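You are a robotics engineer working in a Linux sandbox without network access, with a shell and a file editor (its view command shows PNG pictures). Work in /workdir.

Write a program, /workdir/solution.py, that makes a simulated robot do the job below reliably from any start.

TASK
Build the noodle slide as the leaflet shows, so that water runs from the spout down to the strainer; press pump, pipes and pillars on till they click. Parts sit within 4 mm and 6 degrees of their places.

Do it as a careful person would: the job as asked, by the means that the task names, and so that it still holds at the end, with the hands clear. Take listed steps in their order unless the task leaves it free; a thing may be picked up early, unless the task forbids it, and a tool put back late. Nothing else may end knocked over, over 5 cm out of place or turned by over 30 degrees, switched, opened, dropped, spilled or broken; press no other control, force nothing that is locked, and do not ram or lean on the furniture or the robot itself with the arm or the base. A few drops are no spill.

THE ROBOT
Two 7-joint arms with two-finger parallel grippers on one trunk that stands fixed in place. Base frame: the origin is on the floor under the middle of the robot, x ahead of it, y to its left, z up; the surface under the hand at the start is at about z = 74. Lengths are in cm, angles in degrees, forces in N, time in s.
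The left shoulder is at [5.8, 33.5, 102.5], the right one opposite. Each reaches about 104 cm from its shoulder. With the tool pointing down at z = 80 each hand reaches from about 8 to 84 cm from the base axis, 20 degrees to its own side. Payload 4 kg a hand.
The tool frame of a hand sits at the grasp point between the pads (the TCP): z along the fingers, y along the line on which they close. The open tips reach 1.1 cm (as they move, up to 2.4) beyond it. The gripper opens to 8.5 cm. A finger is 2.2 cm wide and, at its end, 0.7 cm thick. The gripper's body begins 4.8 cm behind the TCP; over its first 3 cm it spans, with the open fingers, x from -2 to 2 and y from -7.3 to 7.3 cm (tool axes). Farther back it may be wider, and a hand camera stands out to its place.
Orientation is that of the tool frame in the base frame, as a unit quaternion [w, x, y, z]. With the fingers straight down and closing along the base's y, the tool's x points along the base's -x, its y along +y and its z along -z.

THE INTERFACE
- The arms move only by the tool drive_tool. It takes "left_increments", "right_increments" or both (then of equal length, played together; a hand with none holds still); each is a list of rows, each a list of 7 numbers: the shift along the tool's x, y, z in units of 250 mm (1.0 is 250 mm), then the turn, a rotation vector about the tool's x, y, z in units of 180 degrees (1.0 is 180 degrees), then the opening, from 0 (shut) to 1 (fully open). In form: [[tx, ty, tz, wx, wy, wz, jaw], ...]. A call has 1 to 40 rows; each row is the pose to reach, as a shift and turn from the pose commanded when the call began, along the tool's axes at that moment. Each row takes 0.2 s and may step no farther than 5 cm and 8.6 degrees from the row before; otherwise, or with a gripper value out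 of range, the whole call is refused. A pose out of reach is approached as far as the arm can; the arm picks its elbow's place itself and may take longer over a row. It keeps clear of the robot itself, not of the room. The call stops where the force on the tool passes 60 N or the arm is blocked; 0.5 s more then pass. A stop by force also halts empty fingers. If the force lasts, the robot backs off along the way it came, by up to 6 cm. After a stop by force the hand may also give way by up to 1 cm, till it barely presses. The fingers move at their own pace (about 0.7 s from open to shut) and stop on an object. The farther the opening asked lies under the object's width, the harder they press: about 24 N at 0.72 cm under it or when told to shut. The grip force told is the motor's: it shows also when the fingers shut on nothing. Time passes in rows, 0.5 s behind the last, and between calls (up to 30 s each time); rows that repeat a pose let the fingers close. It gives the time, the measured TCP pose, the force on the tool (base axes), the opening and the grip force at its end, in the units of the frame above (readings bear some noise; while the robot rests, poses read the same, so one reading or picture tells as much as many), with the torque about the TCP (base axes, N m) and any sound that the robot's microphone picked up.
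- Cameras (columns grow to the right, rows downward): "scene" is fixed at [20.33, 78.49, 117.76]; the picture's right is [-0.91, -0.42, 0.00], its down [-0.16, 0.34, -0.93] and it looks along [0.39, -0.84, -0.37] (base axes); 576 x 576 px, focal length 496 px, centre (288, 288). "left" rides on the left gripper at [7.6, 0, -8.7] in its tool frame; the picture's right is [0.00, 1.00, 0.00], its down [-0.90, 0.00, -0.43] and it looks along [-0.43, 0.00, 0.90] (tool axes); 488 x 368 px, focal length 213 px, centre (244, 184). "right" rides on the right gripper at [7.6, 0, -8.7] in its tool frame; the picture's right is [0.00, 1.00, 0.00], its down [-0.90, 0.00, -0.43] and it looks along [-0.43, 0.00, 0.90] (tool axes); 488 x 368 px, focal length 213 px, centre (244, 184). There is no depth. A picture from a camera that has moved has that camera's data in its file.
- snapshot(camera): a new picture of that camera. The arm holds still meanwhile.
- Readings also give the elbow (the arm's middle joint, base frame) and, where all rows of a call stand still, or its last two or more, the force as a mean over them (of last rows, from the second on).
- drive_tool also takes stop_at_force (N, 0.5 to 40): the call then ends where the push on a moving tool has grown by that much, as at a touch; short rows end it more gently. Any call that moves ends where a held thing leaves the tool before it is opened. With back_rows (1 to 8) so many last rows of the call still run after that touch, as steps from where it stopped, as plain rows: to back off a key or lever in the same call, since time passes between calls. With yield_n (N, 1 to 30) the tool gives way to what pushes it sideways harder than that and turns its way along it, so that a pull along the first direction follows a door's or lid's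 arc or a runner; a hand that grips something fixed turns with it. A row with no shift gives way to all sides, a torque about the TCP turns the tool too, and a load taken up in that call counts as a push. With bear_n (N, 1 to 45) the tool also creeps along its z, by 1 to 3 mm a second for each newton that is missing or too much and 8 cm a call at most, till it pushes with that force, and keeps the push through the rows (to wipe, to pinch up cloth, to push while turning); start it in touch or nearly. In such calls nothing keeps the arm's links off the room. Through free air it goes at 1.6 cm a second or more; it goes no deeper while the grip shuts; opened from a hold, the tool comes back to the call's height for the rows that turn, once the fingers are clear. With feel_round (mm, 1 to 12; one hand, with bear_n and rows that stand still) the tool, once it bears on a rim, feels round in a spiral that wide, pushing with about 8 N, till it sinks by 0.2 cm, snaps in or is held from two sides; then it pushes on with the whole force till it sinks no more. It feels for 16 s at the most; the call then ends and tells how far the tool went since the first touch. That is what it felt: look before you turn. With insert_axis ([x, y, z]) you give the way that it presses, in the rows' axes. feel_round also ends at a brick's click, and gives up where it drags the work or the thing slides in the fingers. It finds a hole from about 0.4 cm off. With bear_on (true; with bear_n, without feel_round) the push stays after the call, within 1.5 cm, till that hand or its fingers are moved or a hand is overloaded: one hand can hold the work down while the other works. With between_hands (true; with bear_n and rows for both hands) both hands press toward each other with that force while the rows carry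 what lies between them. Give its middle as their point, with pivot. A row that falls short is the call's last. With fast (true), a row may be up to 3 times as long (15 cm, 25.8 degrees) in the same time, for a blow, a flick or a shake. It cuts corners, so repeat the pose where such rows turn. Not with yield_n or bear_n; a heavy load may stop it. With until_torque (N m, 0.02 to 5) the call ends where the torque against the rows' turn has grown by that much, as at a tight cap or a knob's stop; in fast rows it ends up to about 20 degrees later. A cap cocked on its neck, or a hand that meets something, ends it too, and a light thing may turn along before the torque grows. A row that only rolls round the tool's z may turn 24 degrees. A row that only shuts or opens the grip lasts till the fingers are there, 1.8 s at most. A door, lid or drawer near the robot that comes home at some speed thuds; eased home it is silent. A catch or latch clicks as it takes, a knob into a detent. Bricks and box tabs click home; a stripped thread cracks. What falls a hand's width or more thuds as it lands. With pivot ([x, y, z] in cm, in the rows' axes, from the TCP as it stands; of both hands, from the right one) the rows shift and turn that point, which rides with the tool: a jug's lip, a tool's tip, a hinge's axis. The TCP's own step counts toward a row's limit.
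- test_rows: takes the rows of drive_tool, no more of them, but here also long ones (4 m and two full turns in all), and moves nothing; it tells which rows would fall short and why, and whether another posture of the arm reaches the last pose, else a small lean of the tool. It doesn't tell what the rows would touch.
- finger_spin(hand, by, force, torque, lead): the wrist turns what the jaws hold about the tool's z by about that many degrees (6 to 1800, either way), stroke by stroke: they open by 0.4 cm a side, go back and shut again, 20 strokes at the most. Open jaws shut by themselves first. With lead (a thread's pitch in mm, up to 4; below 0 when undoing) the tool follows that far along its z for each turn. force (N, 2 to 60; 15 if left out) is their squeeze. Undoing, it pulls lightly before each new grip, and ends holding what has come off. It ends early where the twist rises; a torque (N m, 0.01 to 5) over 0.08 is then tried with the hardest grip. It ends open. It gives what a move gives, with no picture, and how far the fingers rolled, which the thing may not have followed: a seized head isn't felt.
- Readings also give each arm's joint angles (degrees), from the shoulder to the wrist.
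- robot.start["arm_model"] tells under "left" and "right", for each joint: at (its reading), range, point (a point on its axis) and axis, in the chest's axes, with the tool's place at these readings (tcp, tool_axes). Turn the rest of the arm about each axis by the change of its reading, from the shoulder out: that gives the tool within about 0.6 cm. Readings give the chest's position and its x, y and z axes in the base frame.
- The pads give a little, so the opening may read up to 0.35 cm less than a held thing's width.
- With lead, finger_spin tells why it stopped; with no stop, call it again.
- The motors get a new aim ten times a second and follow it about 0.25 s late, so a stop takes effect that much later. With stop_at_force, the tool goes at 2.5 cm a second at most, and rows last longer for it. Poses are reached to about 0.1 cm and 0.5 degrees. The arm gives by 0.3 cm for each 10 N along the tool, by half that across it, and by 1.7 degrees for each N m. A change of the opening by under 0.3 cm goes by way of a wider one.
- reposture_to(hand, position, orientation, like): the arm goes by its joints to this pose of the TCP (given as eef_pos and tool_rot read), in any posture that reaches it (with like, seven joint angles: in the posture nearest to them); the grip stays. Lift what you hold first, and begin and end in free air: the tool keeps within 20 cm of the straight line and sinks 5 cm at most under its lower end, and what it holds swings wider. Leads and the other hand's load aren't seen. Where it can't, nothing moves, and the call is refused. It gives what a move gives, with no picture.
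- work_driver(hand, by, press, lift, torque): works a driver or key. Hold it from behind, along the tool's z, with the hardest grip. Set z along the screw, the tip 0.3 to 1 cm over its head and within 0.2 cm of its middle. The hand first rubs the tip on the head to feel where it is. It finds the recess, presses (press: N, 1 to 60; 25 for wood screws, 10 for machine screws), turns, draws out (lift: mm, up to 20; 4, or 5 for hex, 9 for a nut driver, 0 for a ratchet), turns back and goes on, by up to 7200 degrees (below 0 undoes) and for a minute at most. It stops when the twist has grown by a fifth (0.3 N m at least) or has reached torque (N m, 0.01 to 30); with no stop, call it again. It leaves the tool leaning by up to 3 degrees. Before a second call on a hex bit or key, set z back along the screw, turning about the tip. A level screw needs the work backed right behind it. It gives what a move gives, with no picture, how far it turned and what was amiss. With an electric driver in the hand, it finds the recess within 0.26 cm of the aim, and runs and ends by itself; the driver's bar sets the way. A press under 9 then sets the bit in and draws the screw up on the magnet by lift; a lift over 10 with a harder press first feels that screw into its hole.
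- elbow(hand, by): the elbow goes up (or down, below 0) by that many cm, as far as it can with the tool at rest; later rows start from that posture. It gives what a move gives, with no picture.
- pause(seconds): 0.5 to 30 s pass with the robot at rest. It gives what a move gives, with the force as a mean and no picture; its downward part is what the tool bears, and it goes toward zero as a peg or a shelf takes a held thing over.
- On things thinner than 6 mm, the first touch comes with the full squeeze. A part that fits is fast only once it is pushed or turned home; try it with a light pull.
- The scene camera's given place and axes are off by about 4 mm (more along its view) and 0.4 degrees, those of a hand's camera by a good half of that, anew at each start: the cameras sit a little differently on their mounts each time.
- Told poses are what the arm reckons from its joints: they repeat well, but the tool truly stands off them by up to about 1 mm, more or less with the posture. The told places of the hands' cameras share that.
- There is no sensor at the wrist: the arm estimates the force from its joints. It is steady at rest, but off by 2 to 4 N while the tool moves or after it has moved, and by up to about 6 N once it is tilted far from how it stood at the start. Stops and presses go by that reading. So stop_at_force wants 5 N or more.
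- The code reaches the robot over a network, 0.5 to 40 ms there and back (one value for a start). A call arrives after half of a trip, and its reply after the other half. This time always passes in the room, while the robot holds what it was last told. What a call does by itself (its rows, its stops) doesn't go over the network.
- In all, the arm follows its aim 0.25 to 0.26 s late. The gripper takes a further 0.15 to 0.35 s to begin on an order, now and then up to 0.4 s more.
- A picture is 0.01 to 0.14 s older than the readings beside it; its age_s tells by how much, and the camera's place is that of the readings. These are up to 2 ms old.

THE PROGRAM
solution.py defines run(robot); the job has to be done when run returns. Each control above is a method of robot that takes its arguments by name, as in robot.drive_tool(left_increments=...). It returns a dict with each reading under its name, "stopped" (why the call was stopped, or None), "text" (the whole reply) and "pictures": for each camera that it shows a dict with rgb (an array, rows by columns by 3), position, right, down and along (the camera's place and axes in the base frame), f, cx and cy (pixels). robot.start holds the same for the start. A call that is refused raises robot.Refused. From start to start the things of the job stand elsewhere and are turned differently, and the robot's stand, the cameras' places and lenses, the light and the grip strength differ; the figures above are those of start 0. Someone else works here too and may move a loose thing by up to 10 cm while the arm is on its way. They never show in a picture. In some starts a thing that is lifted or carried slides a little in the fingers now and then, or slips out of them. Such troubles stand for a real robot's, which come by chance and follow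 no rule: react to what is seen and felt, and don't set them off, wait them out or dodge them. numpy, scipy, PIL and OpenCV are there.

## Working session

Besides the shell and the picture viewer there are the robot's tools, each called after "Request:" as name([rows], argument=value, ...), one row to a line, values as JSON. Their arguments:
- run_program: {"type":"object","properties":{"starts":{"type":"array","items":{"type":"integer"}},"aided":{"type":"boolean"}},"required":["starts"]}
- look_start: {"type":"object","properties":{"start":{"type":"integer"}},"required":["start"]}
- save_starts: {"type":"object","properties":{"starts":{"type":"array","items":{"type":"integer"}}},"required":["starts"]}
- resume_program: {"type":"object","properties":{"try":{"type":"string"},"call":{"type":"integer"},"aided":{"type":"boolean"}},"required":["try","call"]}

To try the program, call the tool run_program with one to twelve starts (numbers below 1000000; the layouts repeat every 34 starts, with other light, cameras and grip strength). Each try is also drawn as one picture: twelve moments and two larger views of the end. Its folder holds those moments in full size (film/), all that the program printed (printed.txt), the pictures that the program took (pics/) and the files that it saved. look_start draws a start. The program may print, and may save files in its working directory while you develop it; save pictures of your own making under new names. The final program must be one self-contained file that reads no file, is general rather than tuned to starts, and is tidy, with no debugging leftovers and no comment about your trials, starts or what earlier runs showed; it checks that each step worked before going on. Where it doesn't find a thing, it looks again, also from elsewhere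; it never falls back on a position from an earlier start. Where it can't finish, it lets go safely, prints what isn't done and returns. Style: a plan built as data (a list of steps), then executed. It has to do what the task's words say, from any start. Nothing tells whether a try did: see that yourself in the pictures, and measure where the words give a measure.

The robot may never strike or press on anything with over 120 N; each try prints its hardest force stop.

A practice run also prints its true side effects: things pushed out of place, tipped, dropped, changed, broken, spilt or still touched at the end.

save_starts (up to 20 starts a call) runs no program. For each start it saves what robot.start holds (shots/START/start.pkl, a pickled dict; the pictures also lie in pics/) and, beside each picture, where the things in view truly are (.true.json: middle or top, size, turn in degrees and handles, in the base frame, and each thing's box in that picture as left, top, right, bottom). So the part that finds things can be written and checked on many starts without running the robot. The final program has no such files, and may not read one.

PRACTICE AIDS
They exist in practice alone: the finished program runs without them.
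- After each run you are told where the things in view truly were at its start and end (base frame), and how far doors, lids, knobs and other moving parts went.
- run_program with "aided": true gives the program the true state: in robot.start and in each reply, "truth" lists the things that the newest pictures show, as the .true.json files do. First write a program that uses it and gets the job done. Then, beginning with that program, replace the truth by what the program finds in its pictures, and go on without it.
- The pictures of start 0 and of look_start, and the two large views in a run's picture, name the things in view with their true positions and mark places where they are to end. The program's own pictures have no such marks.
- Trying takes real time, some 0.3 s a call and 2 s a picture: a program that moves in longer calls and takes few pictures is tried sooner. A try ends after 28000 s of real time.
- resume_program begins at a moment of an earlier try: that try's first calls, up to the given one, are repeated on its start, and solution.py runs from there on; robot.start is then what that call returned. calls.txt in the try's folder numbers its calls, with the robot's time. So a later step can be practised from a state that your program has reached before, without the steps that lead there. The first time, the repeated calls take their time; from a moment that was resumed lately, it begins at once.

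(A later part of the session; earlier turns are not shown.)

```bash
cd /workdir && cat dev/p7*.py
```

```text
# ---------------------------------------------------------------- choosing grips and ways

Grip = namedtuple("Grip", "cost pose width opening firm")  # pose: of the tool, in the part's frame; firm: fit for pressing
Transfer = namedtuple("Transfer", "cost arm part grip pick_spin place_spin")
APPROACH, NEAR = 7.0, 18.0


def clearance(boxes, pose, points):
    """The least distance, up to 4 cm, from boxes at a pose to the points."""
    local = (points - np.float32(pose[:3, 3])) @ np.float32(pose[:3, :3])
    local = local[((local > boxes[:, 0].min(0) - 4) & (local < boxes[:, 1].max(0) + 4)).all(1)]
    gaps = np.maximum(np.maximum(boxes[:, :1] - local, local - boxes[:, 1:]), 0)
    return np.sqrt(np.sum(gaps ** 2, 2).min(initial=16.0))


def lowest(boxes, pose):
    return pose[2, 3] + np.minimum(boxes[:, 0] * pose[2, :3], boxes[:, 1] * pose[2, :3]).sum(1).min()


def spins(kind):
    """The turns about its own axis after which a part looks the same."""
    return np.arange(0, 360, kind.period or 15)


def backed(pose, by=APPROACH):
    return pose @ shift(z=-by)


def upright_grips(kind):
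    """(cost, pose, width, firm) of the grips from above, straight or leaning."""
    yaws = {CHUTE: (0, 180), SPOUT: (0, 15, -15, 30, -30, 180, 165, 195, 150, 210)}.get(kind, (0,))
    ways = [(0, 0)]
    if kind is CHUTE:
        ways += [(roll, 0) for roll in (8, -8, 16, -16)] + [(0, along) for along in (2, -2, 4, -4, 6.5, -6.5)]
    for yaw, pitch, (roll, along) in itertools.product(yaws, range(-48, 49, 6), ways):
        yield (abs(pitch) / 12 + abs(wrapped(yaw, 180)) / 60 + abs(roll) / 4 + abs(along),
               shift(along, 0, kind.height - 0.07 * along) @ turn(z=yaw) @ turn(y=pitch) @ turn(x=roll) @ DOWN,
               kind.width, abs(along) <= 2)


def fallen_grips(kind):
    """The same for a part on its side: at any height along it, the finger tips reach past its axis by a bite."""
    points, top = kind.mesh.points, kind.mesh.high[2]
    heights = [0.9, *np.linspace(4.3, top - 1.9, int(top / 3.3) + 1)] if top > 5 else [0.9, 1.6, 0.5 * top]
    for height in heights:
        width = 2 * points[np.abs(points[:, 2] - height) < 1.1, 1].max()
        for pitch, sign, bite in itertools.product((42, 48, 54, 66, 78, 90, 102, 114, 126), (1, -1), (1.6, 1.1, 0.7, 0.35, 0)):
            if bite + 1.1 * abs(np.cos(np.radians(pitch))) > 0.65:
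                yield (abs(pitch - 46) / 12 + abs(height - 0.6 * top) / 2 + 2 * (1.6 - bite),
                       backed(shift(z=height) @ turn(y=sign * pitch) @ DOWN, finger_tip(width) - bite), width, False)


def grips(part, whim):
    """The ways to hold a part, the plainest first; whim shuffles them for another try."""
    random = np.random.default_rng(whim)
    ways = fallen_grips(part.kind) if is_fallen(part.pose) else upright_grips(part.kind)
    return sorted((Grip(cost + 2 * (1.5 - spare) + whim * random.random(), pose, width, min(width + spare, FULLY_OPEN), firm)
                   for cost, pose, width, firm in ways for spare in (1.5, 0.7)), key=lambda grip: grip.cost)


def strain(arm, pose):
    """How awkward the pose is for the arm; infinite where it is out of reach."""
    if pose[2, 2] > -np.cos(np.radians(56)) or pose[1, 3] * arm.side < -28:
        return np.inf
    stretch, bend, roll = arm.posture(pose)
    if not (SHORTEST_STRETCH < stretch <= LONGEST_STRETCH and 12 < bend < SHARPEST_BEND and abs(roll) < 148):
        return np.inf
    return (max(0, abs(roll) - 110) / 30 + abs(roll) / 400 + max(0, 25 - bend) / 8
            + max(0, stretch - 70) / 2 + max(0, 40 - stretch) / 5)


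def crowding(arm, pose, boxes, ground, points):
    """How tight the hand's way to the pose is; infinite where it would touch something."""
    gap = 4.0 if lowest(boxes, pose) > ground + 0.25 else 0.0
    way = [backed(pose, by) for by in (0, 2, 4.5, APPROACH)] + [shift(z=z) @ backed(pose) for z in (4, 9, 15)]
    for step in way + [shift(z=z) @ pose for z in (3, 7)]:
        if gap < 0.25:
            return np.inf
        gap = min(gap, clearance(boxes, arm.leaned(step), points))
    return 3 * max(0, 1.6 - gap) ** 2 if gap >= 0.25 else np.inf


def best_spin(scene, arm, kind, pose, grip, points, limit=np.inf):
    """(cost, spin): the best way to have the hand at the grip on a part at this pose."""
    ground = TABLE + FLOOR * scene.in_basin(pose[:3, 3])
    boxes = hand_boxes(grip.opening)
    near = points[np.linalg.norm(points[:, :2] - pose[:2, 3], axis=1) < 36]
    choice = limit, None
    for cost, spin in sorted((strain(arm, pose @ turn(z=spin) @ grip.pose), spin) for spin in spins(kind)):
        if cost >= choice[0]:
            break
        cost += crowding(arm, pose @ turn(z=spin) @ grip.pose, boxes, ground, near)
        if cost < choice[0]:
            choice = cost, spin
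    return choice


def plan_transfer(scene, arms, parts, goal, whim=0, firm=True, ways=None):
    """The easiest way to bring one of the parts to the goal in one grip, or None. ways narrows the grips and arms."""
    choice, limit = None, np.inf
    for part in parts:
        if scene.is_taken(part, goal):
            continue
        points = scene.points(part)
        for grip, arm in ways or itertools.product(grips(part, whim), arms):
            room = limit - grip.cost
            if room <= 0:
                break
            if (firm and not grip.firm) or min(strain(arm, goal @ turn(z=spin) @ grip.pose) for spin in spins(part.kind)) >= room:
                continue
            pick, pick_spin = best_spin(scene, arm, part.kind, part.pose, grip, points, room)
            if pick_spin is not None:
                place, place_spin = best_spin(scene, arm, part.kind, goal, grip, points, room - pick)
                if place_spin is not None:
                    limit = grip.cost + pick + place
                    choice = Transfer(limit, arm, part, grip, pick_spin, place_spin)
    return choice


def takings(scene, arms, part, whim):
    """The grips and arms with which the part can be taken where it is."""
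    points = scene.points(part)
    return [(grip, arm) for grip, arm in itertools.product(grips(part, whim), arms)
            if best_spin(scene, arm, part.kind, part.pose, grip, points)[1] is not None]


def stations(scene, part, rest):
    """Poses like rest in which the part could be set on free table, the roomiest first."""
    points = scene.points(part)
    places = lattice(scene.table[0] + (-17, 7), scene.table[1] + (-44, 44), 3.0, TABLE)
    places = places[~scene.in_basin(places)]
    room = cKDTree(points[:, :2]).query(places[:, :2])[0]
    places = places[np.argsort(np.abs(places[:, 1]) / 20 - np.minimum(room, 11))]
    while len(places):
        for pose in placings(rest, places[:1], range(0, 360 if is_fallen(rest) else part.kind.period or 1, 45)):
            if clearance(part.kind.mesh.box, pose, points) > 2.5:
                yield pose
        places = places[np.linalg.norm(places - places[0], axis=1) > 7]


def plan_detour(scene, arms, parts, goal, whim):
    """(transfer, station) that sets one of the parts down where it is easier to take, else a neighbour aside, or None.

    A fallen part is stood up, or first laid so that it can be stood up.
    """
    def gap(point):
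        return min(np.linalg.norm(point - place) for place in [goal[:3, 3]] + [part.middle() for part in parts])

    def helps(mover, station):
        home, mover.pose = mover.pose, station
        if mover in parts and is_fallen(station):
            onward = plan_transfer(scene, arms, [mover], shift(*station[:2, 3], TABLE), firm=False)
        else:
            onward = plan_transfer(scene, arms, parts, goal, firm=not is_fallen(parts[0].pose))
        mover.pose = home
        return onward

    neighbours = sorted((other for other in scene.loose() if other.pose is not None and other not in parts
                         and gap(other.middle()) < NEAR), key=lambda other: gap(other.middle()) - other.middle()[2])
    fallback = None
    for mover in parts + neighbours:
        ways = takings(scene, arms, mover, whim)
        rests = [np.eye(4)] * bool(ways) + [mover.kind.fallen] * (bool(ways) and is_fallen(mover.pose))
        for station in itertools.chain(*(itertools.islice(stations(scene, mover, rest), 64) for rest in rests)):
            if mover not in parts and gap(mover.middle(station)) < NEAR + 2:
                continue
            transfer = plan_transfer(scene, arms, [mover], station, firm=False, ways=ways)
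            if transfer and helps(mover, station):
                return transfer, station
            if transfer and (mover not in parts or is_fallen(mover.pose) > is_fallen(station)):
                fallback = fallback or (transfer, station)
                if mover not in parts:
                    break
    return fallback


def plan_drag(scene, arms, part, whim):
    """(arm, pose, stroke): shut fingers press on a fallen part's back and draw it toward where it can be taken."""
    points, home, boxes = scene.points(part), part.pose, hand_boxes(0)
    body = apply(home, part.kind.mesh.points)
    obstacles = cKDTree(points[points[:, 2] > body[:, 2].min() + 0.3])
    backs = [shift(x, y, body[np.linalg.norm(body[:, :2] - (x, y), axis=1) < 1.3, 2].max())
             for x, y, _ in (body.mean(0), apply(home, 0.9 * UP), apply(home, 0.7 * part.kind.mesh.high[2] * UP))]
    presses = [(arm, backed(back @ turn(z=yaw) @ turn(y=pitch) @ DOWN, finger_tip(0))) for back in backs
               for pitch in (0, 12, -12, 24, -24, 36, -36, 48, -48) for yaw in range(0, 360, 30) for arm in arms]

    def works(arm, pose):
        return strain(arm, pose) < 4 and crowding(arm, pose, boxes, TABLE, points) < np.inf

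    def room(stroke):
        return obstacles.query(body + stroke, distance_upper_bound=2.5)[0].min(initial=2.5)

    def helps(stroke):
        part.pose = shift(*stroke) @ home
        ways, part.pose = takings(scene, arms, part, 0), home
        return len(ways) > 3

    random = np.random.default_rng(whim)
    strokes = [apply(turn(z=yaw), (length, 0, 0)) for yaw in range(0, 360, 20) for length in (3, 6)[:1 + bool(part.kind.period)]]
    strokes = [stroke for stroke in strokes if min(map(room, np.outer((0.3, 0.6, 1), stroke))) > min(room(0), 0.4) - 0.15]
    presses, fallback = [press for press in presses if works(*press)], None
    for stroke in sorted(strokes, key=lambda stroke: 0.1 * stroke[0] - room(stroke) + 0.5 * whim * random.random()):
        drag = next(((arm, pose, stroke) for arm, pose in presses
                     if works(arm, shift(*stroke) @ pose) and works(arm, shift(*stroke / 2) @ pose)), None)
        if drag and helps(stroke):
            return drag
        fallback = fallback or drag
    return fallback


def plan_way(arm, goal, opening, points):
    """Three legs to the goal: up, across at the least height that is clear, and down."""
    bodies, floor = [(hand_boxes(max(opening, arm.width)), np.eye(4))], TABLE + 22
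    if arm.held:
        bodies, floor = bodies + [(arm.held.kind.mesh.box, arm.hold)], TABLE
    for height in np.arange(max(min(arm.tool[2, 3], goal[2, 3]), floor), 126, 2.0):
        start, end = (shift(z=max(height - pose[2, 3], 0)) @ pose for pose in (arm.tool, goal))
        across = [arm.leaned(start)] + arm.swing(start, end)
        dense = [across[0]] + [pose for a, b in zip(across, across[1:]) for pose in between(a, b, 2.3)]
        if all(clearance(boxes, pose @ offset, points) > 2.4 and lowest(boxes, pose @ offset) > TABLE + 2
               for pose in dense for boxes, offset in bodies):
            up, down = ([arm.leaned(pose) for pose in between(a, b, 3.0) if distance(a, b) > 0]
                        for a, b in ((arm.tool, start), (end, goal)))
            return up, across[1:], down
    raise Setback("there is no clear way")
```

```bash
cd /workdir && cat dev/p6_scene.py
```

```text
# ---------------------------------------------------------------- what stands where

SURE, SURE_EDGES = 0.09, 0.28
TABLE_X, TABLE_Y = (-25, 38), (-54, 52)


class Match(namedtuple("Match", "quality edges pose")):
    """How well a pose agrees with the pictures: in all, and by its edges alone."""

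    def confirms(self, level):
        """Whether an expected part is there; glare can hide its colour, but not its outline."""
        return self.quality > level * SURE or self.edges > level * SURE_EDGES


def judged(mesh, pose, support, pictures, others):
    """The pose with its quality; that a part lies on its side needs more proof than that it stands."""
    share, views = cover(mesh, pose, pictures, others)
    return Match(support * share * views / (views + 0.3) / (1.6 if is_fallen(pose) else 1), support, pose)


def matched(mesh, pose, pictures, others):
    """The pose fitted to the pictures by sliding it, and how well it then agrees with them."""
    backs = [inverse(picture.pose) for picture in pictures]
    x, support = fit(mesh, pictures, lambda x: backs @ slid(pose, x), (0.6, 0.6, 10), others)
    return judged(mesh, slid(pose, x), support, pictures, others)


def matched_freely(mesh, pose, pictures, others):
    """The same with the height and the tilt free too."""
    backs = [inverse(picture.pose) for picture in pictures]
    x, support = fit(mesh, pictures, lambda x: backs @ tumbled(mesh, pose, x), (0.5, 0.5, 0.5, 6, 6, 12), others)
    return judged(mesh, tumbled(mesh, pose, x), support, pictures, others)


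def polished(mesh, found, pictures, others):
    """The match after swings about either end and random jumps, for as long as they better it."""
    random, angle = np.random.default_rng(0), 60 / mesh.radius
    swings = [turned_about(np.eye(4), end * UP, times * angle * axis)
              for end in (0, mesh.high[2]) for axis in np.eye(3)[:2] for times in (-2, -1, 1, 2)]
    while True:
        jumps = [tumbled(mesh, found.pose, x) for x in random.normal(0, (0.8, 0.8, 0.8, angle, angle, 25), (16, 6))]
        jumped = best([matched_freely(mesh, pose, pictures, others) for pose in jumps + list(found.pose @ swings)])
        if jumped.quality <= 1.1 * found.quality + 0.003:
            return best([found, jumped])
        found = jumped


def aimed(kind, pose, pictures):
    """A spout's thin nozzle is sought apart from its cap: the pose is turned to where it clearly shows."""
    if kind is not SPOUT:
        return pose
    yaws = np.arange(-40, 41, 2)
    scores, counts = np.zeros((2, len(yaws)))
    for (k, yaw), picture in itertools.product(enumerate(yaws), pictures):
        view = inverse(picture.pose) @ pose @ turn(z=yaw)
        points, normals, found, strength = edge_matches(picture, kind.mesh, view, 4)
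        miss = np.sum(picture.pixels(apply(view, points)) * normals, 1) - found
        hits = (strength * np.exp(-(miss / 2.4) ** 2))[points[:, 0] > 1.9]
        scores[k], counts[k] = scores[k] + np.sum(hits - 0.12), counts[k] + len(hits)
    gain = (scores.max() - scores[np.abs(yaws) <= 4].max()) / (counts.max() + 10)
    return pose @ turn(z=yaws[scores.argmax()]) if gain > 0.15 else pose


def best(matches):
    return max(matches, key=lambda match: match.quality)


class Part:
    """pose is None while it isn't known where the part is; step is the step that has seated it.

    misses counts how often it was wanted and not seen; doubts are places where it wrongly seemed to be.
    """

    def __init__(self, kind):
        self.kind, self.pose, self.step = kind, None, None
        self.misses, self.doubts = 0, []

    def middle(self, pose=None):
        return apply(self.pose if pose is None else pose, self.kind.mesh.middle)

    def likeliest(self, matches):
        """The best of the matches; each doubt about its place counts against a match."""
        def trust(pose):
            return 0.6 ** sum(np.linalg.norm(self.middle(pose) - place) < 2.5 for place in self.doubts)

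        return best([match._replace(quality=match.quality * trust(match.pose)) for match in matches])


class Scene:
    """table is the point that the searches centre on: straight ahead at first, then where the basin was found."""

    def __init__(self):
        self.basin, self.leaflet = None, None
        self.table = np.array([58.0, 0.0, TABLE])
        self.parts = [Part(kind) for kind in KIT]

    def solids(self, without=None):
        things = [(BASIN, self.basin), (LEAFLET, self.leaflet)] + [(p.kind.mesh, p.pose) for p in self.parts if p is not without]
        return [(mesh, pose) for mesh, pose in things if pose is not None]

    def points(self, without=None):
        return np.float32(np.concatenate([[self.table]] + [apply(pose, mesh.points) for mesh, pose in self.solids(without)]))

    def loose(self, kind=None):
        return [part for part in self.parts if part.step is None and kind in (None, part.kind)]

    def undone(self):
        return [step for step in PLAN if not any(part.step is step for part in self.parts)]

    def in_basin(self, points, margin=0.0):
        return (np.abs(apply(inverse(self.basin), points)[..., :2]) < np.add((14.0, 14.8), margin)).all(-1)

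    def table_places(self, pitch):
        """Points on the table and on the basin's floor, before the leaflet, where a part may be."""
        places = lattice(self.table[0] + TABLE_X, self.table[1] + TABLE_Y, pitch, TABLE)
        places[self.in_basin(places), 2] += FLOOR
        if self.leaflet is None:
            return places
        behind = apply(inverse(self.leaflet), places)
        return places[(behind[:, 0] < 0) | (np.abs(behind[:, 1]) > 21)]

    def vacant(self, places, part):
        """Of the places, those where the other things leave room for this part; never none."""
        room = cKDTree(self.points(part)).query(places + UP * 2.5)[0]
        return places[room >= min(part.kind.mesh.high[1] - 0.8, 1.8, room.max())]

    def is_taken(self, part, pose):
        """Whether another loose part is where this one would be at the pose."""
        return any(clearance(part.kind.mesh.box, pose, apply(other.pose, other.kind.mesh.points)) < 0.2
                   for other in self.loose() if other is not part and other.pose is not None)

    def places_round(self, part, count):
        places = self.table_places(0.7)
        return places[np.argsort(np.linalg.norm(places - part.middle(), axis=1))[:count]]

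    def set_basin(self, pose):
        self.table = pose[:3, 3] if self.basin is None else self.table
        self.basin = pose
        for part in self.parts:
            if part.step:
                part.pose = pose @ part.step.place

    def landmarks(self):
        """The basin's marks with the parts that are fast on it, as one mesh, and all that may hide them."""
        fast = [part for part in self.parts if part.step and part.step.clicks]
        mesh = Mesh(*mark_pieces(), *[(apply(p.step.place, p.kind.mesh.corners), p.kind.mesh.colours) for p in fast])
        return mesh, [(other, pose) for other, pose in self.solids() if not any(pose is part.pose for part in fast)]

    def find_basin(self, pictures):
        """Returns whether it was found."""
        mesh = self.landmarks()[0]
        poses = placings(np.eye(4), lattice((35, 85), (-30, 30), 1.0, TABLE), np.arange(-30, 31, 5))
        found = best([matched(mesh, pose, pictures, []) for pose in proposals(mesh, pictures, poses, 5, [], 3)])
        if found.quality > SURE:
            self.set_basin(found.pose)
        return found.quality > SURE

    def track_basin(self, pictures):
        """Follows the small shifts that pressing gives the basin. Returns whether it was seen."""
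        mesh, others = self.landmarks()
        backs = [inverse(picture.pose) for picture in pictures]
        x, support = fit_with_jumps(mesh, pictures, lambda x: backs @ slid(self.basin, x), (0.2, 0.2, 0.3), (0.4, 0.4, 0), others)
        if support > 0.18:
            self.set_basin(slid(self.basin, x))
        return support > 0.18

    def calibrate(self, arms, pictures):
        """Fits both cameras' mounts and the basin's place together."""
        hands = [[arm.mount is picture.mount for arm in arms].index(True) for picture in pictures]

        def views_of(x):
            return [inverse(picture.told @ twist(x[6 * hand:])) @ slid(self.basin, x[12:]) for picture, hand in zip(pictures, hands)]

        x, _ = fit(MARKS, pictures, views_of, ([0.2] * 3 + [0.3] * 3) * 2 + [0.5, 0.5, 1], self.solids()[1:], (5, 3, 2, 1.5))
        arms[0].mount[:], arms[1].mount[:] = x[:6], x[6:12]
        self.set_basin(slid(self.basin, x[12:]))

    def find_leaflet(self, pictures):
        x, y = self.table[:2]
        poses = placings(np.eye(4), lattice((x + 15, x + 38), (y - 20, y + 20), 1.0, TABLE), np.arange(-24, 25, 4))
        self.leaflet = proposals(LEAFLET_PRINT, pictures, poses, 4, [], 1)[0]

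    def search(self, part, pictures, places, count=4):
        """The best match for the part standing upright at one of the places."""
        kind, others, places = part.kind, self.solids(part), self.vacant(places, part)
        poses = placings(np.eye(4), places[::3], np.arange(0, 180, 15)) if kind is CHUTE else placings(np.eye(4), places, [0])
        yaws = {CHUTE: (0, 180), SPOUT: range(0, 360, 24)}.get(kind, (0, 30, 60) if kind.period else (0,))
        starts = proposals(kind.cue, pictures, poses, 12, others, count)
        return part.likeliest(matched(kind.mesh, pose @ turn(z=yaw), pictures, others) for yaw in yaws for pose in starts)

    def settled(self, kind, pose):
        """The nearest pose in which a part stands or lies flat on the ground."""
        x, y, _ = apply(pose, kind.mesh.middle)
        ground = shift(x, y, TABLE + FLOOR * self.in_basin((x, y, TABLE)))
        if is_fallen(pose):
            return ground @ turn(z=np.degrees(np.arctan2(pose[1, 2], pose[0, 2]))) @ kind.fallen
        return ground @ turn(z=heading(pose))

    def search_dropped(self, part, pictures, places, count):
        """The best match for the part near one of the places, also where it lies or leans on something."""
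        kind, mesh, others = part.kind, part.kind.mesh, self.solids(part)
        lying, standing = placings(kind.fallen, places[::2], np.arange(0, 360, 10)), placings(np.eye(4), places, [0])
        starts = [turned_about(pose, apply(pose, mesh.middle), (0, 0, yaw))
                  for pose in proposals(mesh, pictures, lying, 8, others, count)
                  for yaw in range(0, 360, 45 if mesh.radius < 4 else 180)]
        starts += [pose for poses in (lying, standing) for pose in proposals(mesh, pictures, poses, 0, others, count // 2, True)]
        rough = sorted((matched_freely(mesh, pose, pictures, others) for pose in starts),
                       key=lambda match: -part.likeliest([match]).quality)[:3]
        fine = [polished(mesh, match, pictures, others) for match in rough]
        rests = [self.settled(kind, match.pose) for match in rough + fine]
        rests += [self.basin @ step.place for step in self.undone()[:1] if step.kind is kind and step.clicks]
        return part.likeliest([match._replace(quality=match.quality / 1.12) for match in fine]
                              + [matched(mesh, pose, pictures, others) for pose in rests])

    def confirm(self, part, pictures):
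        return part.likeliest([matched(part.kind.mesh, part.pose, pictures, self.solids(part))])

    def find_parts(self, pictures):
        """Confirms the loose parts where they were, then searches for the others, ever more widely."""
        places = self.table_places(1.0)

        def where_it_was(part):
            return [] if part.pose is None else [self.confirm(part, pictures)]

        def beside_the_basin(part):
            return [self.search(part, pictures, places[~self.in_basin(places, 1)])]

        def anywhere(part):
            searches = [self.search] + [self.search_dropped] * (part.kind.fallen is not None)
            return [search(part, pictures, places, 12) for search in searches]

        missing = self.loose()
        for matches, enough in ((where_it_was, SURE), (beside_the_basin, 1.5 * SURE), (anywhere, SURE)):
            for part in missing:
                lenience = 0.8 ** min(part.misses, 4) if matches is anywhere else 1
                part.pose = best([Match(enough * lenience, 0, None)] + matches(part)).pose
            missing = [part for part in missing if part.pose is None]

    def find_toppled(self, pictures):
        """Tells standing from lying for the loose parts that aren't plainly seen as they were."""
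        for part in self.loose():
            if part.pose is not None and part.kind.fallen is not None:
                found, places = self.confirm(part, pictures), self.places_round(part, 300)
                if found.quality < 3 * SURE:
                    part.pose = best([found, self.search(part, pictures, places, 2),
                                      self.search_dropped(part, pictures, places, 2)]).pose

    def refit(self, part, picture, yaw, spread, jumps):
        """The part's match after sliding it along and across the direction yaw and turning it."""
        mesh, others, back = part.kind.mesh, self.solids(part), inverse(picture.pose)
        pose, axes = aimed(part.kind, part.pose, [picture]), turn(z=yaw)[:3, :3]
        x, support = fit_with_jumps(mesh, [picture], lambda x: [back @ slid(pose, axes @ x)], spread, jumps, others)
        return judged(mesh, slid(pose, axes @ x), support, [picture], others)

    def relocate(self, part, picture):
        """Refits a loose part in the picture; where it isn't at its place, searches round about."""
        found = self.refit(part, picture, heading(part.pose), (0.4, 0.4, 6), (0.5, 0.3, 0))
        if found.quality < 2 * SURE and lean(part.pose) < 5 and part.pose[2, 3] < TABLE + 1:
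            other = self.search(part, [picture], self.places_round(part, 1100))
            if other.quality > 1.5 * max(found.quality, SURE) and (distance(other.pose, found.pose) > 1 or found.quality < SURE):
                found = other
        part.pose = part.kind.alike(found.pose, part.pose) if found.confirms(0.7) else None

    def is_gone(self, part, pictures):
        share, views = cover(part.kind.mesh, part.pose, pictures, self.solids(part))
        return views > 0.5 and share < 0.25

    def follow_parts(self, target, picture):
        """Refits the target and any other loose part in view that has been moved."""
        for part in self.loose():
            if part is target or (part.pose is not None and self.is_gone(part, [picture])):
                self.relocate(part, picture)

    def misfit(self, part, step, pictures):
        """The part's match near its seat, free in all six ways, and how far off that is (1 is the limit)."""
        kind, others = part.kind, self.solids(part)
        seat = kind.alike(self.basin @ step.place, part.pose)
        start = aimed(kind, seat, pictures)
        backs = [inverse(picture.pose) @ start for picture in pictures]
        x, support = fit_with_jumps(kind.mesh, pictures, lambda x: backs @ twist(x), (0.15, 0.15, 0.2, 1, 1, 2),
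                                    (0.4, 0.4, 0.5, 5, 5, 5 * (kind is CHUTE)), others)
        error = kind.alike(inverse(seat) @ start @ twist(x), np.eye(4))
        dx, dy, dz = apply(error, kind.mesh.middle * UP) - kind.mesh.middle * UP
        return (judged(kind.mesh, seat @ error, support, pictures, others),
                max(np.hypot(dx, dy) / 0.4, dz / 0.8, lean(error) / 4.5, abs(heading(error)) / 4.5))

    def unseated(self, pictures):
        """Of the parts that only rest on their seats: those clearly seen off them, each with its pose if known."""
        for part in self.parts:
            if part.step and not part.step.clicks and part.kind is not SLEEVE:
                found, misfit = self.misfit(part, part.step, pictures)
                if found.quality > SURE and misfit > 2:
                    yield part, found.pose
                elif self.is_gone(part, pictures):
                    yield part, None
```

```bash
cd /workdir && cat dev/p5_arm.py dev/p2_kit.py
```

```text
# ---------------------------------------------------------------- an arm

HAND_LENGTH, UPPER_ARM, FOREARM = 30.95, 42.08, 31.43
SHORTEST_STRETCH, LONGEST_STRETCH, SHARPEST_BEND = 30.0, 72.0, 110.0
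PLAIN_POSTURE = [-32, 7, 0, 94, 0, 80, 6]
DOWN = turn(y=180)


class Setback(Exception):
    """A step didn't go as planned."""


def between(a, b, pitch=4.6, angle=8.0):
    """Evenly spaced poses from just after a to b."""
    vector = rotation_vector(inverse(a) @ b)
    count = int(max(distance(a, b) / pitch, np.linalg.norm(vector) / angle)) + 1
    return [shift(*(b - a)[:3, 3] * k / count) @ a @ turn(*vector * k / count) for k in range(1, count + 1)]


class Arm:
    def __init__(self, robot, name):
        self.robot, self.name = robot, name
        self.side = 1 if name == "left" else -1
        self.shoulder = np.array([5.8, 33.5 * self.side, 102.5])
        self.note(robot.start)
        self.opening, self.closed = FULLY_OPEN, False
        self.heard = ""
        self.held, self.hold, self.source, self.girth = None, None, None, 0.0
        self.mount = np.zeros(6)
        self.gains = Picture(robot.start["pictures"][name], self.width, self.mount).gains

    def note(self, reply):
        position, quaternion, width, joints = (np.array(reply[f"{self.name}_{what}"], float)
                                               for what in ("eef_pos", "tool_rot", "grip_width", "joint angles"))
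        self.tool = shift(*position)
        self.tool[:3, :3] = Rotation.from_quat(np.roll(quaternion, -1)).as_matrix()
        self.width, self.joints = float(np.clip(width, 0, FULLY_OPEN)), joints

    def look(self):
        picture = Picture(self.robot.snapshot(camera=self.name)["pictures"][self.name], self.width, self.mount, self.gains)
        self.tool = picture.tool
        return picture

    def is_empty(self):
        return not self.held or self.width < self.girth - 0.8

    def check_grip(self):
        if self.held and self.is_empty():
            raise Setback(f"the {self.held.kind.name} slipped out of the fingers")

    def posture(self, pose):
        """With the elbow up: the stretch from shoulder to wrist, the wrist's bend and its roll."""
        way = pose[:3, 3] - HAND_LENGTH * pose[:3, 2] - self.shoulder
        stretch, way = np.linalg.norm(way), unit(way)
        along = (UPPER_ARM ** 2 - FOREARM ** 2 + stretch ** 2) / (2 * stretch)
        rise = np.sqrt(max(UPPER_ARM ** 2 - along ** 2, 0)) * unit(UP - way[2] * way)
        x, y, z = unit((stretch - along) * way - rise) @ pose[:3, :3]
        return stretch, np.degrees(np.arccos(z)), -np.degrees(np.arctan2(y, x))

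    def leaned(self, pose):
        """The pose, leaned about the TCP as far as the arm's length and the wrist's bend ask."""
        axis = unit(np.cross(pose[:3, 2], pose[:3, 3] - self.shoulder))
        for angle in np.arange(0, 45, 0.5):
            trial = turned_about(pose, pose[:3, 3], axis * angle)
            stretch, bend, _ = self.posture(trial)
            if stretch <= LONGEST_STRETCH and bend <= SHARPEST_BEND:
                break
        return trial

    def swing(self, a, b):
        """Poses from a to b, turning the way round that the wrist's roll allows."""
        short = heading(b @ inverse(a))
        ways = []
        for yaw in (short, short - np.copysign(360, short)):
            tilt = rotation_vector(inverse(a) @ turn(z=-yaw) @ b)
            count = int(max(distance(a, b) / 4.4, np.hypot(yaw, np.linalg.norm(tilt)) / 7.5)) + 1
            poses = [shift(*(b - a)[:3, 3] * k) @ turned_about(a, a[:3, 3], (0, 0, yaw * k)) @ turn(*tilt * k)
                     for k in np.linspace(0, 1, count + 1)]
            rolls = [self.joints[6] * self.side] + [self.posture(pose)[2] for pose in poses]
            ways.append((max(abs(np.unwrap(rolls, period=360)[-1]), 150) + 0.15 * abs(yaw), poses[1:]))
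        return [self.leaned(pose) for pose in min(ways, key=lambda way: way[0])[1]]

    def drive(self, poses, **options):
        """Moves the tool through the poses. Returns why it stopped early, or None."""
        while poses:
            start, rows = self.tool, []
            steps = between(start, poses[0]) + poses[1:]
            poses = steps[:1] + [pose for a, b in zip(steps, steps[1:]) for pose in between(a, b)]
            while poses and len(rows) < 40 and not (rows and np.linalg.norm(rows[-1][3:6]) > 0.9):
                step = inverse(start) @ poses.pop(0)
                rows.append([*(step[:3, 3] / 25).tolist(), *(rotation_vector(step) / 180).tolist(),
                             0.0 if self.closed else float(self.opening / FULLY_OPEN)])
            try:
                reply = self.robot.drive_tool(**{f"{self.name}_increments": rows}, **options)
            except self.robot.Refused as refusal:
                raise Setback(f"a move was refused: {refusal}")
            self.note(reply)
            self.heard += str(reply.get("heard") or "")
            if reply["stopped"]:
                return str(reply["stopped"])
        return None

    def move(self, poses):
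        """A move through free air, which has to arrive."""
        if not poses:
            return
        stopped = self.drive(list(poses))
        self.check_grip()
        if stopped:
            raise Setback(f"the {self.name} hand stopped: {stopped}")
        if distance(self.tool, poses[-1]) > 1.5 or angle_between(self.tool, poses[-1]) > 5:
            raise Setback(f"the {self.name} hand fell short of its aim")

    def bear(self, force, stroke=None, **options):
        """Presses straight down, at rest or along a stroke."""
        poses = [self.tool] * 8 if stroke is None else between(self.tool, shift(*stroke) @ self.tool, 0.3)
        self.drive(poses, bear_n=force, insert_axis=(-self.tool[2, :3]).tolist(), **options)
        self.check_grip()

    def is_wound(self):
        """Passing the elbow round the shoulder's upright axis winds that joint toward its limit."""
        return abs(self.joints[2]) > 60 or self.joints[1] < -5

    def unwind(self):
        """Takes the plain posture for the pose at rest."""
        quaternion = np.roll(Rotation.from_matrix(self.tool[:3, :3]).as_quat(), 1)
        try:
            self.note(self.robot.reposture_to(hand=self.name, position=self.tool[:3, 3].tolist(),
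                                              orientation=quaternion.tolist(), like=PLAIN_POSTURE))
        except self.robot.Refused:
            print(f"the {self.name} arm keeps its posture")

    def shut(self):
        self.closed = True
        self.drive([self.tool] * 3)

    def open(self):
        """Back to the opening that the fingers had before they shut."""
        self.closed = False
        self.drive([self.tool] * 3)


def camera_pose(target, yaw, slant, gap):
    """The tool pose from which the camera, gap away, has the target in clear view.

    The tool closes along y turned by yaw. With no slant the target lies straight below the camera.
    """
    pose = turn(z=yaw) @ turn(y=15 - slant) @ DOWN
    ray = apply(turn(z=yaw) @ turn(y=-slant), -UP)
    return shift(*target - gap * ray - (pose @ CAMERA)[:3, 3]) @ pose


# ---------------------------------------------------------------- the kit

TABLE = 74.0
FLOOR = 0.6
PEG = 1.0
POSTS = {"red": (-8.5, 1.6), "yellow": (-1.6, -8.5), "blue": (8.5, -1.6), "white": (1.6, 8.5)}
PUMP_PEG = (-4.5, 4.5)
STRAINER_RING = (-9.1, 9.5)
POT_RINGS = ((-2.1, -2.55), (3.5, -0.37))


def pillar_mesh(height, colour):
    shoulder = height - 1.3
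    return Mesh(square([(0, 0), (0.7, 0), (1.58, 0), (1.58, 1.8), (0.98, 1.8), (0.98, shoulder), (0.68, shoulder),
                        (0.68, height - 0.05), (0, height - 0.05)], [DARK] + [colour] * 3 + [TAN] * 2 + [colour] * 2))


def pipe_mesh(height, colour):
    shoulder = height - 1.3
    return Mesh(lathe([(0, 0), (1.35, 0), (1.35, 1.5), (0.9, 2.0), (0.9, shoulder), (0.62, shoulder), (0.62, height),
                       (0.42, height), (0.42, shoulder), (0, shoulder)], [colour] * 7 + [DARK] * 2, 20))


def pump_mesh():
    return Mesh(lathe([(0, 0), (0.65, 0), (1.82, 0), (1.82, 3.25), (1.6, 3.48), (0.63, 3.48), (0.63, 4.78), (0.42, 4.78),
                       (0.42, 3.5), (0, 3.5)], [DARK] + [WHITE] * 6 + [DARK] * 2))


def cup_mesh(foot, rim, colour, rim_colour):
    return Mesh(lathe([(0, 0), (foot, 0), (foot, 0.75), (rim, 4), (rim - 0.22, 4), (foot - 0.22, 0.4), (0, 0.4)],
                      [colour] * 3 + [rim_colour] + [colour] * 2, 28))


def chute_mesh():
    """Water runs along +x; the socket stands at the origin."""
    back, wall, mouth, outer, inner = -9.11, -8.81, 9.14, 2.22, 1.97
    trough = [lathe([(0, back), (outer, back), (outer, mouth), (inner, mouth), (inner, wall), (0, wall)],
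                    [GREEN, GREEN, LIME, LIME, GREEN], 12, 180, -90),
              block((0, -outer, back), (0.01, outer, wall), GREEN)]
    trough += [block((0, side, wall), (0.01, side + outer - inner, mouth), GREEN) for side in (-outer, inner)]
    return Mesh(*[moved(shift(z=4.1) @ turn(y=94.1), piece) for piece in trough],
                block((-1.95, -1.4, 0), (1.95, 1.4, 1.5), GREEN))


def spout_mesh():
    """The nozzle points along +x; the cap stands at the origin."""
    circle = [(0, 0.47 * np.cos(a), 0.47 * np.sin(a)) for a in np.linspace(0, 2 * np.pi, 13)]
    bend = [shift(5.0, 0, 1.6) @ turn(y=angle) @ shift(z=0.8) for angle in (0, 30, 60, 90)]
    path = [bend[0] @ shift(-3.4), *bend, bend[-1] @ shift(0.9)]
    return Mesh(lathe([(0, 0), (1.61, 0), (1.61, 2.8), (1.3, 3.18), (0, 3.18)], GREEN),
                skin(np.array([apply(pose, circle) for pose in path]), PALE))


def mark_pieces():
    """The basin's coloured plates and pegs."""
    plates = [moved(shift(*POSTS[name], FLOOR), square([(1.94, 0), (0.68, 0), (0.68, PEG), (0, PEG)], colour))
              for name, colour in (("red", RED), ("yellow", YELLOW), ("blue", BLUE), ("white", WHITE))]
    return plates + [moved(shift(*PUMP_PEG, FLOOR), lathe([(0.61, 0), (0.61, PEG), (0, PEG)], WHITE, 16))]


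def wall_pieces():
    x, y = 14.0, 14.8
    return [block((*low, 0), (*high, 3.55), DARK) for low, high in
            (((-x, -y), (0.4 - x, y)), ((x - 0.4, -y), (x, y)), ((-x, -y), (x, 0.4 - y)), ((-x, y - 0.4), (x, y)))]


def ring_pieces():
    return [moved(shift(*place, FLOOR), lathe([(inner + 0.35, 0), (inner + 0.35, 0.55), (inner, 0.55), (inner, 0)], DARK))
            for place, inner in ((STRAINER_RING, 2.95), (POT_RINGS[0], 2.35), (POT_RINGS[1], 2.35))]


def leaflet_piece(ys, zs, colour):
    return moved(turn(y=27), block((0, ys[0], zs[0]), (0.1, ys[1], zs[1]), colour))


MARKS = Mesh(*mark_pieces())
BASIN = Mesh(*mark_pieces(), *wall_pieces(), *ring_pieces())
LEAFLET = Mesh(leaflet_piece((-21, 21), (0, 29.7), WHITE))
LEAFLET_PRINT = Mesh(*[leaflet_piece((y - 3, y + 3), (z, z + 4), DARK) for y in range(-16, 17, 8) for z in (11, 20)],
                     *[leaflet_piece(ys, (2, 7.5), DARK) for ys in ((-18, -11), (-6, 2))],
                     *[leaflet_piece((-21, 21), zs, WHITE) for zs in ((0, 1), (8.6, 9.8), (16.5, 19))],
                     *[leaflet_piece(ys, (0, 9), WHITE) for ys in ((-21, -18.5), (-10, -7), (3.5, 5), (19.8, 21))])


def side_rest(mesh):
    """The pose in which a round or square mesh lies on its side, with its middle over the origin."""
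    rest = min((turn(y=angle) for angle in np.arange(70, 110, 0.25)),
               key=lambda pose: apply(pose, mesh.cloud.mean(0))[2] - apply(pose, mesh.vertices)[:, 2].min())
    return shift(-apply(rest, mesh.middle)[0], 0, -apply(rest, mesh.vertices)[:, 2].min()) @ rest


class Kind:
    """A sort of part. It looks the same after a turn by period (0: after any turn), and it is
    gripped with the TCP at height over its foot, where it is width wide. A part that has the
    table's colour is spotted by its cue, a piece of its outline."""

    def __init__(self, name, mesh, period, height, width, cue=None):
        self.name, self.mesh, self.period, self.height, self.width = name, mesh, period, height, width
        self.cue = cue or mesh
        self.fallen = side_rest(mesh) if period < 360 else None

    def alike(self, pose, reference):
        """Of the poses that look like this one, the one nearest to the reference."""
        spin = heading(inverse(pose) @ reference)
        return pose @ turn(z=spin - wrapped(spin, self.period) if self.period else spin)


CHUTE = Kind("chute", chute_mesh(), 360, 3.7, 4.4)
RED_PILLAR = Kind("red pillar", pillar_mesh(16.8, RED), 90, 13.0, 2.0)
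YELLOW_PILLAR = Kind("yellow pillar", pillar_mesh(12.8, YELLOW), 90, 9.0, 2.0)
BLUE_PILLAR = Kind("blue pillar", pillar_mesh(8.8, BLUE), 90, 5.4, 2.0)
WHITE_PILLAR = Kind("white pillar", pillar_mesh(4.8, WHITE), 90, 2.9, 3.2)
POT = Kind("red pot", cup_mesh(2.2, 2.48, RED, RED), 0, 3.5, 4.95)
STRAINER = Kind("strainer", cup_mesh(2.83, 3.87, TAN, PALE), 0, 4.2, 7.75, Mesh(lathe([(3.95, 4), (3.55, 4)], EDGE)))
SLEEVE = Kind("blue sleeve", Mesh(lathe([(1.9, 0), (2.16, 0), (2.16, 2.8), (1.9, 2.8), (1.9, 0)], CYAN)), 0, 3.0, 4.35)
GREEN_PIPE = Kind("green pipe", pipe_mesh(11.8, GREEN), 0, 8.2, 1.8)
BROWN_PIPE = Kind("brown pipe", pipe_mesh(8.6, BROWN), 0, 5.2, 1.8)
SPOUT = Kind("spout", spout_mesh(), 360, 2.9, 3.2)
PUMP = Kind("pump", pump_mesh(), 0, 3.0, 3.6)

# The easiest to tell come first.
KIT = [CHUTE] * 4 + [POT] * 2 + [RED_PILLAR, YELLOW_PILLAR, SLEEVE, BLUE_PILLAR, BROWN_PIPE, GREEN_PIPE, SPOUT,
                                 STRAINER, PUMP, WHITE_PILLAR]


# ---------------------------------------------------------------- the plan

Step = namedtuple("Step", "text kind place depth clicks")


def at(spot, z=FLOOR, yaw=0.0):
    """A place in the basin's frame."""
    return shift(*spot, z) @ turn(z=yaw)


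# depth is how far the part slides from first touch to its seat.
PLAN = [
    Step("press the pump onto the round peg", PUMP, at(PUMP_PEG), 1.0, True),
    Step("slip the blue sleeve over the pump", SLEEVE, at(PUMP_PEG), 3.5, False),
    Step("set a red pot into the near ring", POT, at(POT_RINGS[0]), 0.6, False),
    Step("set a red pot into the far ring", POT, at(POT_RINGS[1]), 0.6, False),
    Step("set the strainer into the large ring", STRAINER, at(STRAINER_RING), 0.6, False),
    Step("press the green pipe onto the pump", GREEN_PIPE, at(PUMP_PEG, 4.0), 1.3, True),
    Step("press the white pillar onto the white peg", WHITE_PILLAR, at(POSTS["white"]), 1.0, True),
    Step("press the blue pillar onto the blue peg", BLUE_PILLAR, at(POSTS["blue"]), 1.0, True),
    Step("press the yellow pillar onto the yellow peg", YELLOW_PILLAR, at(POSTS["yellow"]), 1.0, True),
    Step("press the red pillar onto the red peg", RED_PILLAR, at(POSTS["red"]), 1.0, True),
    Step("set a chute on the white pillar", CHUTE, at(POSTS["white"], 4.0, 180), 1.3, False),
    Step("set a chute on the blue pillar", CHUTE, at(POSTS["blue"], 8.0, 90), 1.3, False),
    Step("set a chute on the yellow pillar", CHUTE, at(POSTS["yellow"], 12.0, 0), 1.3, False),
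    Step("set a chute on the red pillar", CHUTE, at(POSTS["red"], 16.0, -90), 1.3, False),
    Step("press the brown pipe onto the green pipe", BROWN_PIPE, at(PUMP_PEG, 14.4), 1.3, True),
    Step("set the spout on the brown pipe, over the top chute", SPOUT, at(PUMP_PEG, 21.6, 135), 1.3, False),
]
```

```bash
cd /workdir && ls runs | tail -12; grep -n "drag" runs/030_start72/trace.txt | cut -c1-220 | head -30; grep -n "track_basin" runs/030_start72/trace.txt | cut -c1-120 | awk 'NR%2==0' | head -40
```

```text
023_start74
023_start76
023_start77
023_start78
023_start79
029_start76
030_start68
030_start71
030_start72
030_start76
030_start78
030_start79
168:[351]     plan_drag -> (left <[ 75.89 -11.58  79.26] yaw150.0 lean144.0> [-5.64 -2.05  0.  ])  
172:[359]     drag ->   21s
184:[378]     plan_drag -> (right <[76.54 -9.15 78.82] yaw150.0 lean168.0> [-1.5 -2.6  0. ])  4s
187:[383]     drag ->   17s
13:[63]     track_basin -> True <[61.39 -2.99 74.  ] yaw0.1 lean0.0> 
24:[82]     track_basin -> True <[61.4  -3.01 74.  ] yaw0.1 lean0.0> 
36:[101]     track_basin -> True <[61.42 -3.   74.  ] yaw0.1 lean0.0> 
56:[137]     track_basin -> True <[61.41 -3.02 74.  ] yaw0.1 lean0.0> 
68:[156]     track_basin -> True <[61.41 -2.99 74.  ] yaw0.1 lean0.0> 
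108:[256]     track_basin -> True <[61.43 -3.05 74.  ] yaw0.1 lean0.0> 
153:[332]     track_basin -> True <[61.41 -3.   74.  ] yaw0.1 lean0.0> 
164:[351]     track_basin -> True <[61.43 -2.98 74.  ] yaw0.0 lean0.0> 
190:[402]     track_basin -> True <[57.91 -2.97 74.  ] yaw-8.7 lean0.0> 
225:[457]     track_basin -> True <[57.91 -2.93 74.  ] yaw-8.5 lean0.0> 
236:[476]     track_basin -> True <[57.85 -2.97 74.  ] yaw-8.8 lean0.0> 
247:[495]     track_basin -> True <[57.81 -2.88 74.  ] yaw-8.7 lean0.0> 
258:[515]     track_basin -> True <[57.8  -2.96 74.  ] yaw-8.8 lean0.0> 
270:[534]     track_basin -> True <[57.78 -2.9  74.  ] yaw-8.6 lean0.0> 
282:[553]     track_basin -> True <[57.83 -3.04 74.  ] yaw-8.6 lean0.0> 
296:[573]     track_basin -> True <[57.77 -2.98 74.  ] yaw-8.9 lean0.0> 
319:[614]     track_basin -> True <[57.77 -3.01 74.  ] yaw-9.1 lean0.0> 
330:[634]     track_basin -> True <[57.75 -2.78 74.  ] yaw-8.9 lean0.0> 
```

```bash
cd /workdir && sed -n 160,195p runs/030_start72/trace.txt | cut -c1-260; grep -n -B6 -A3 "fell short" runs/030_start79/trace.txt | cut -c1-240 | head -50
```

```text
[346]     check_hold -> ([-0.03  0.   -0.01 -0.03 -0.47  0.09] 0.41)
[346]     track_basin -> True <[61.39 -3.04 74.  ] yaw-0.0 lean0.0> 
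[348]       {'stop_at_force': 8.0} -> [63.06, 5.49, 77.56] F[0.8, -0.5, 0.0] w3.19 stopped in row 10 (right hand): the force on the tool changed by as mu snap
[348]     seat -> True gap 0.05 8s
[351]     track_basin -> True <[61.43 -2.98 74.  ] yaw0.0 lean0.0> 
[351]     fit_part ->   19s
[351] attempt  press the blue pillar onto the blue peg 0
[351]     plan_detour ->   
[351]     plan_drag -> (left <[ 75.89 -11.58  79.26] yaw150.0 lean144.0> [-5.64 -2.05  0.  ])  
[354]     unwind ->  [-30.3   6.    2.6  93.6  -0.4  80.5   8.2] 
[357]       {'stop_at_force': 6.0} -> [75.81, -11.69, 79.81] F[0.4, -0.4, 2.2] w0.0 stopped in row 8 (left hand): the force on the tool changed by as much 
[358]       {'bear_n': 5.0} -> [70.94, -13.22, 79.98] F[9.1, 0.9, 6.2] w0.0  
[359]     drag ->   21s
[359]    !! attempt no grip on the blue pillar was within reach
[359] look_again 
[370]     unwind ->  [-30.1   6.    2.9  93.9  -0.4  79.8   8.2] 
[378]     track_basin -> False <[61.43 -2.98 74.  ] yaw0.0 lean0.0> 
[378]     misfit -> ((0.40 0.44 <[61.3  -3.96 74.72] yaw-8.7 lean1.6>) 0.42)  
[378]     misfit -> ((0.35 0.40 <[55.43 -5.19 74.47] yaw-8.7 lean0.5>) 0.11)  
[378]     misfit -> ((0.34 0.45 <[50.33  7.79 74.66] yaw-8.7 lean0.6>) 0.21)  
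[378]     find_parts ->  chute:[58.5 25.4] chute:[51.7 22.7] chute:[81.6 20.8] chute:[65.9 28. ] red pillar:[ 65.5 -31.6] yellow pillar:[ 44.4 -31.9] blue pillar:[ 77.  -13.1] brown pipe:[ 59.9 -29.1] spout:[45.2 15.7] 45s
[378]     find_toppled ->  blue pillar:[76.9 -8.7 75.3]96 brown pipe:[ 58.2 -33.   75.1]94 29s
[378] attempt  press the blue pillar onto the blue peg 0
[378]     plan_detour ->   
[378]     plan_drag -> (right <[76.54 -9.15 78.82] yaw150.0 lean168.0> [-1.5 -2.6  0. ])  4s
[381]       {'stop_at_force': 6.0} -> [76.57, -9.09, 78.85] F[-0.5, 1.9, 0.7] w0.0 stopped in row 11 (right hand): the force on the tool changed by as mu 
[382]       {'bear_n': 5.0} -> [75.03, -11.59, 78.83] F[0.2, 2.0, 3.7] w0.0  
[383]     drag ->   17s
[383]    !! attempt no grip on the blue pillar was within reach
[383] look_again 
[402]     track_basin -> True <[57.91 -2.97 74.  ] yaw-8.7 lean0.0> 
[402]     misfit -> ((0.40 0.44 <[61.27 -3.93 74.66] yaw-8.7 lean1.6>) 0.36)  
[402]     misfit -> ((0.35 0.40 <[55.44 -5.14 74.77] yaw-8.7 lean0.9>) 0.21)  
[402]     misfit -> ((0.37 0.46 <[50.32  7.78 74.58] yaw-8.7 lean1.1>) 0.24)  
[402]     find_parts ->  chute:[58.5 25.5] chute:[51.7 22.7] chute:[81.6 20.8] chute:[65.9 28. ] red pillar:[ 65.5 -31.6] yellow pillar:[ 44.4 -31.9] blue pillar:[ 75.4 -15.6] brown pipe:[ 59.9 -29.1] spout:[45.2 15.7] 
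[402]     find_toppled ->  blue pillar:[ 75.4 -11.2  75.3]96 brown pipe:[ 58.2 -33.   75.1]94 21s
116-[272] attempt  press the green pipe onto the pump 0
117-[272]     plan_detour -> (T(6.2 left green pipe <[ 28.74 -19.34  75.42] yaw1.1 lean92.8> tilt54 o3.3 [1.66 0.   5.51] 180 210) <[ 34.76 -19.04  74.  ] yaw0.0 lean0.0>)  5s
118-[272] pick  T(6.2 left green pipe <[ 28.74 -19.34  75.42] yaw1.1 lean92.8> tilt54 o3.3 [1.66 0.   5.51] 180 210)
119-[277]     relocate ->  green pipe<[ 28.81 -19.25  75.42] yaw-178.2 lean92.8> 
120-[279]       {'stop_at_force': 9.0} -> [34.33, -19.02, 76.75] F[1.4, -1.8, -2.6] w3.27  
121-[283]     pick ->  w1.75 hold <[-0.03 -0.03 -0.16] yaw-0.0 lean0.2> 12s
122:[285]    !! set_down the left hand fell short of its aim
123:[285]    !! attempt the left hand fell short of its aim
124-[288]     check_hold -> ([ 0.02 -0.02 -0.03  0.05  0.41  0.15] 0.43)
125-[290]       {'stop_at_force': 8.0} -> [34.4, -19.11, 76.75] F[1.8, -0.6, -2.6] w1.75 stopped in row 9 (left hand): the force on the tool changed by as much 
126-[293]     relocate ->  green pipe<[ 28.79 -19.11  75.42] yaw-179.0 lean92.8> 
--
173-[387]     check_hold -> ([-0.1   0.01 -0.01 -0.01 -0.01  0.04] 0.21)
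174-[389]       {'stop_at_force': 8.0} -> [33.06, -18.99, 77.37] F[-0.6, 0.5, -0.1] w3.19 stopped in row 9 (left hand): the force on the tool changed by as much 
175-[392]     relocate ->  white pillar<[ 34.82 -19.07  74.  ] yaw0.3 lean0.0> 
176-[392]     set_down ->   13s
177-[392] attempt  press the white pillar onto the white peg 0
178-[392] pick  T(1.4 left white pillar <[ 34.82 -19.07  74.  ] yaw0.3 lean0.0> tilt0 o4.7 [0.  0.  2.9] 90 180)
179:[394]    !! pick the left hand fell short of its aim
180:[394]    !! fit_part the left hand fell short of its aim
181:[394]    !! attempt the left hand fell short of its aim
182-[394] look_again 
183-[412]     track_basin -> True <[51.52  6.91 74.  ] yaw-0.3 lean0.0> 
184-[412]     misfit -> ((0.46 0.51 <[54.97  6.48 74.57] yaw-0.3 lean0.2>) 0.17)  
```

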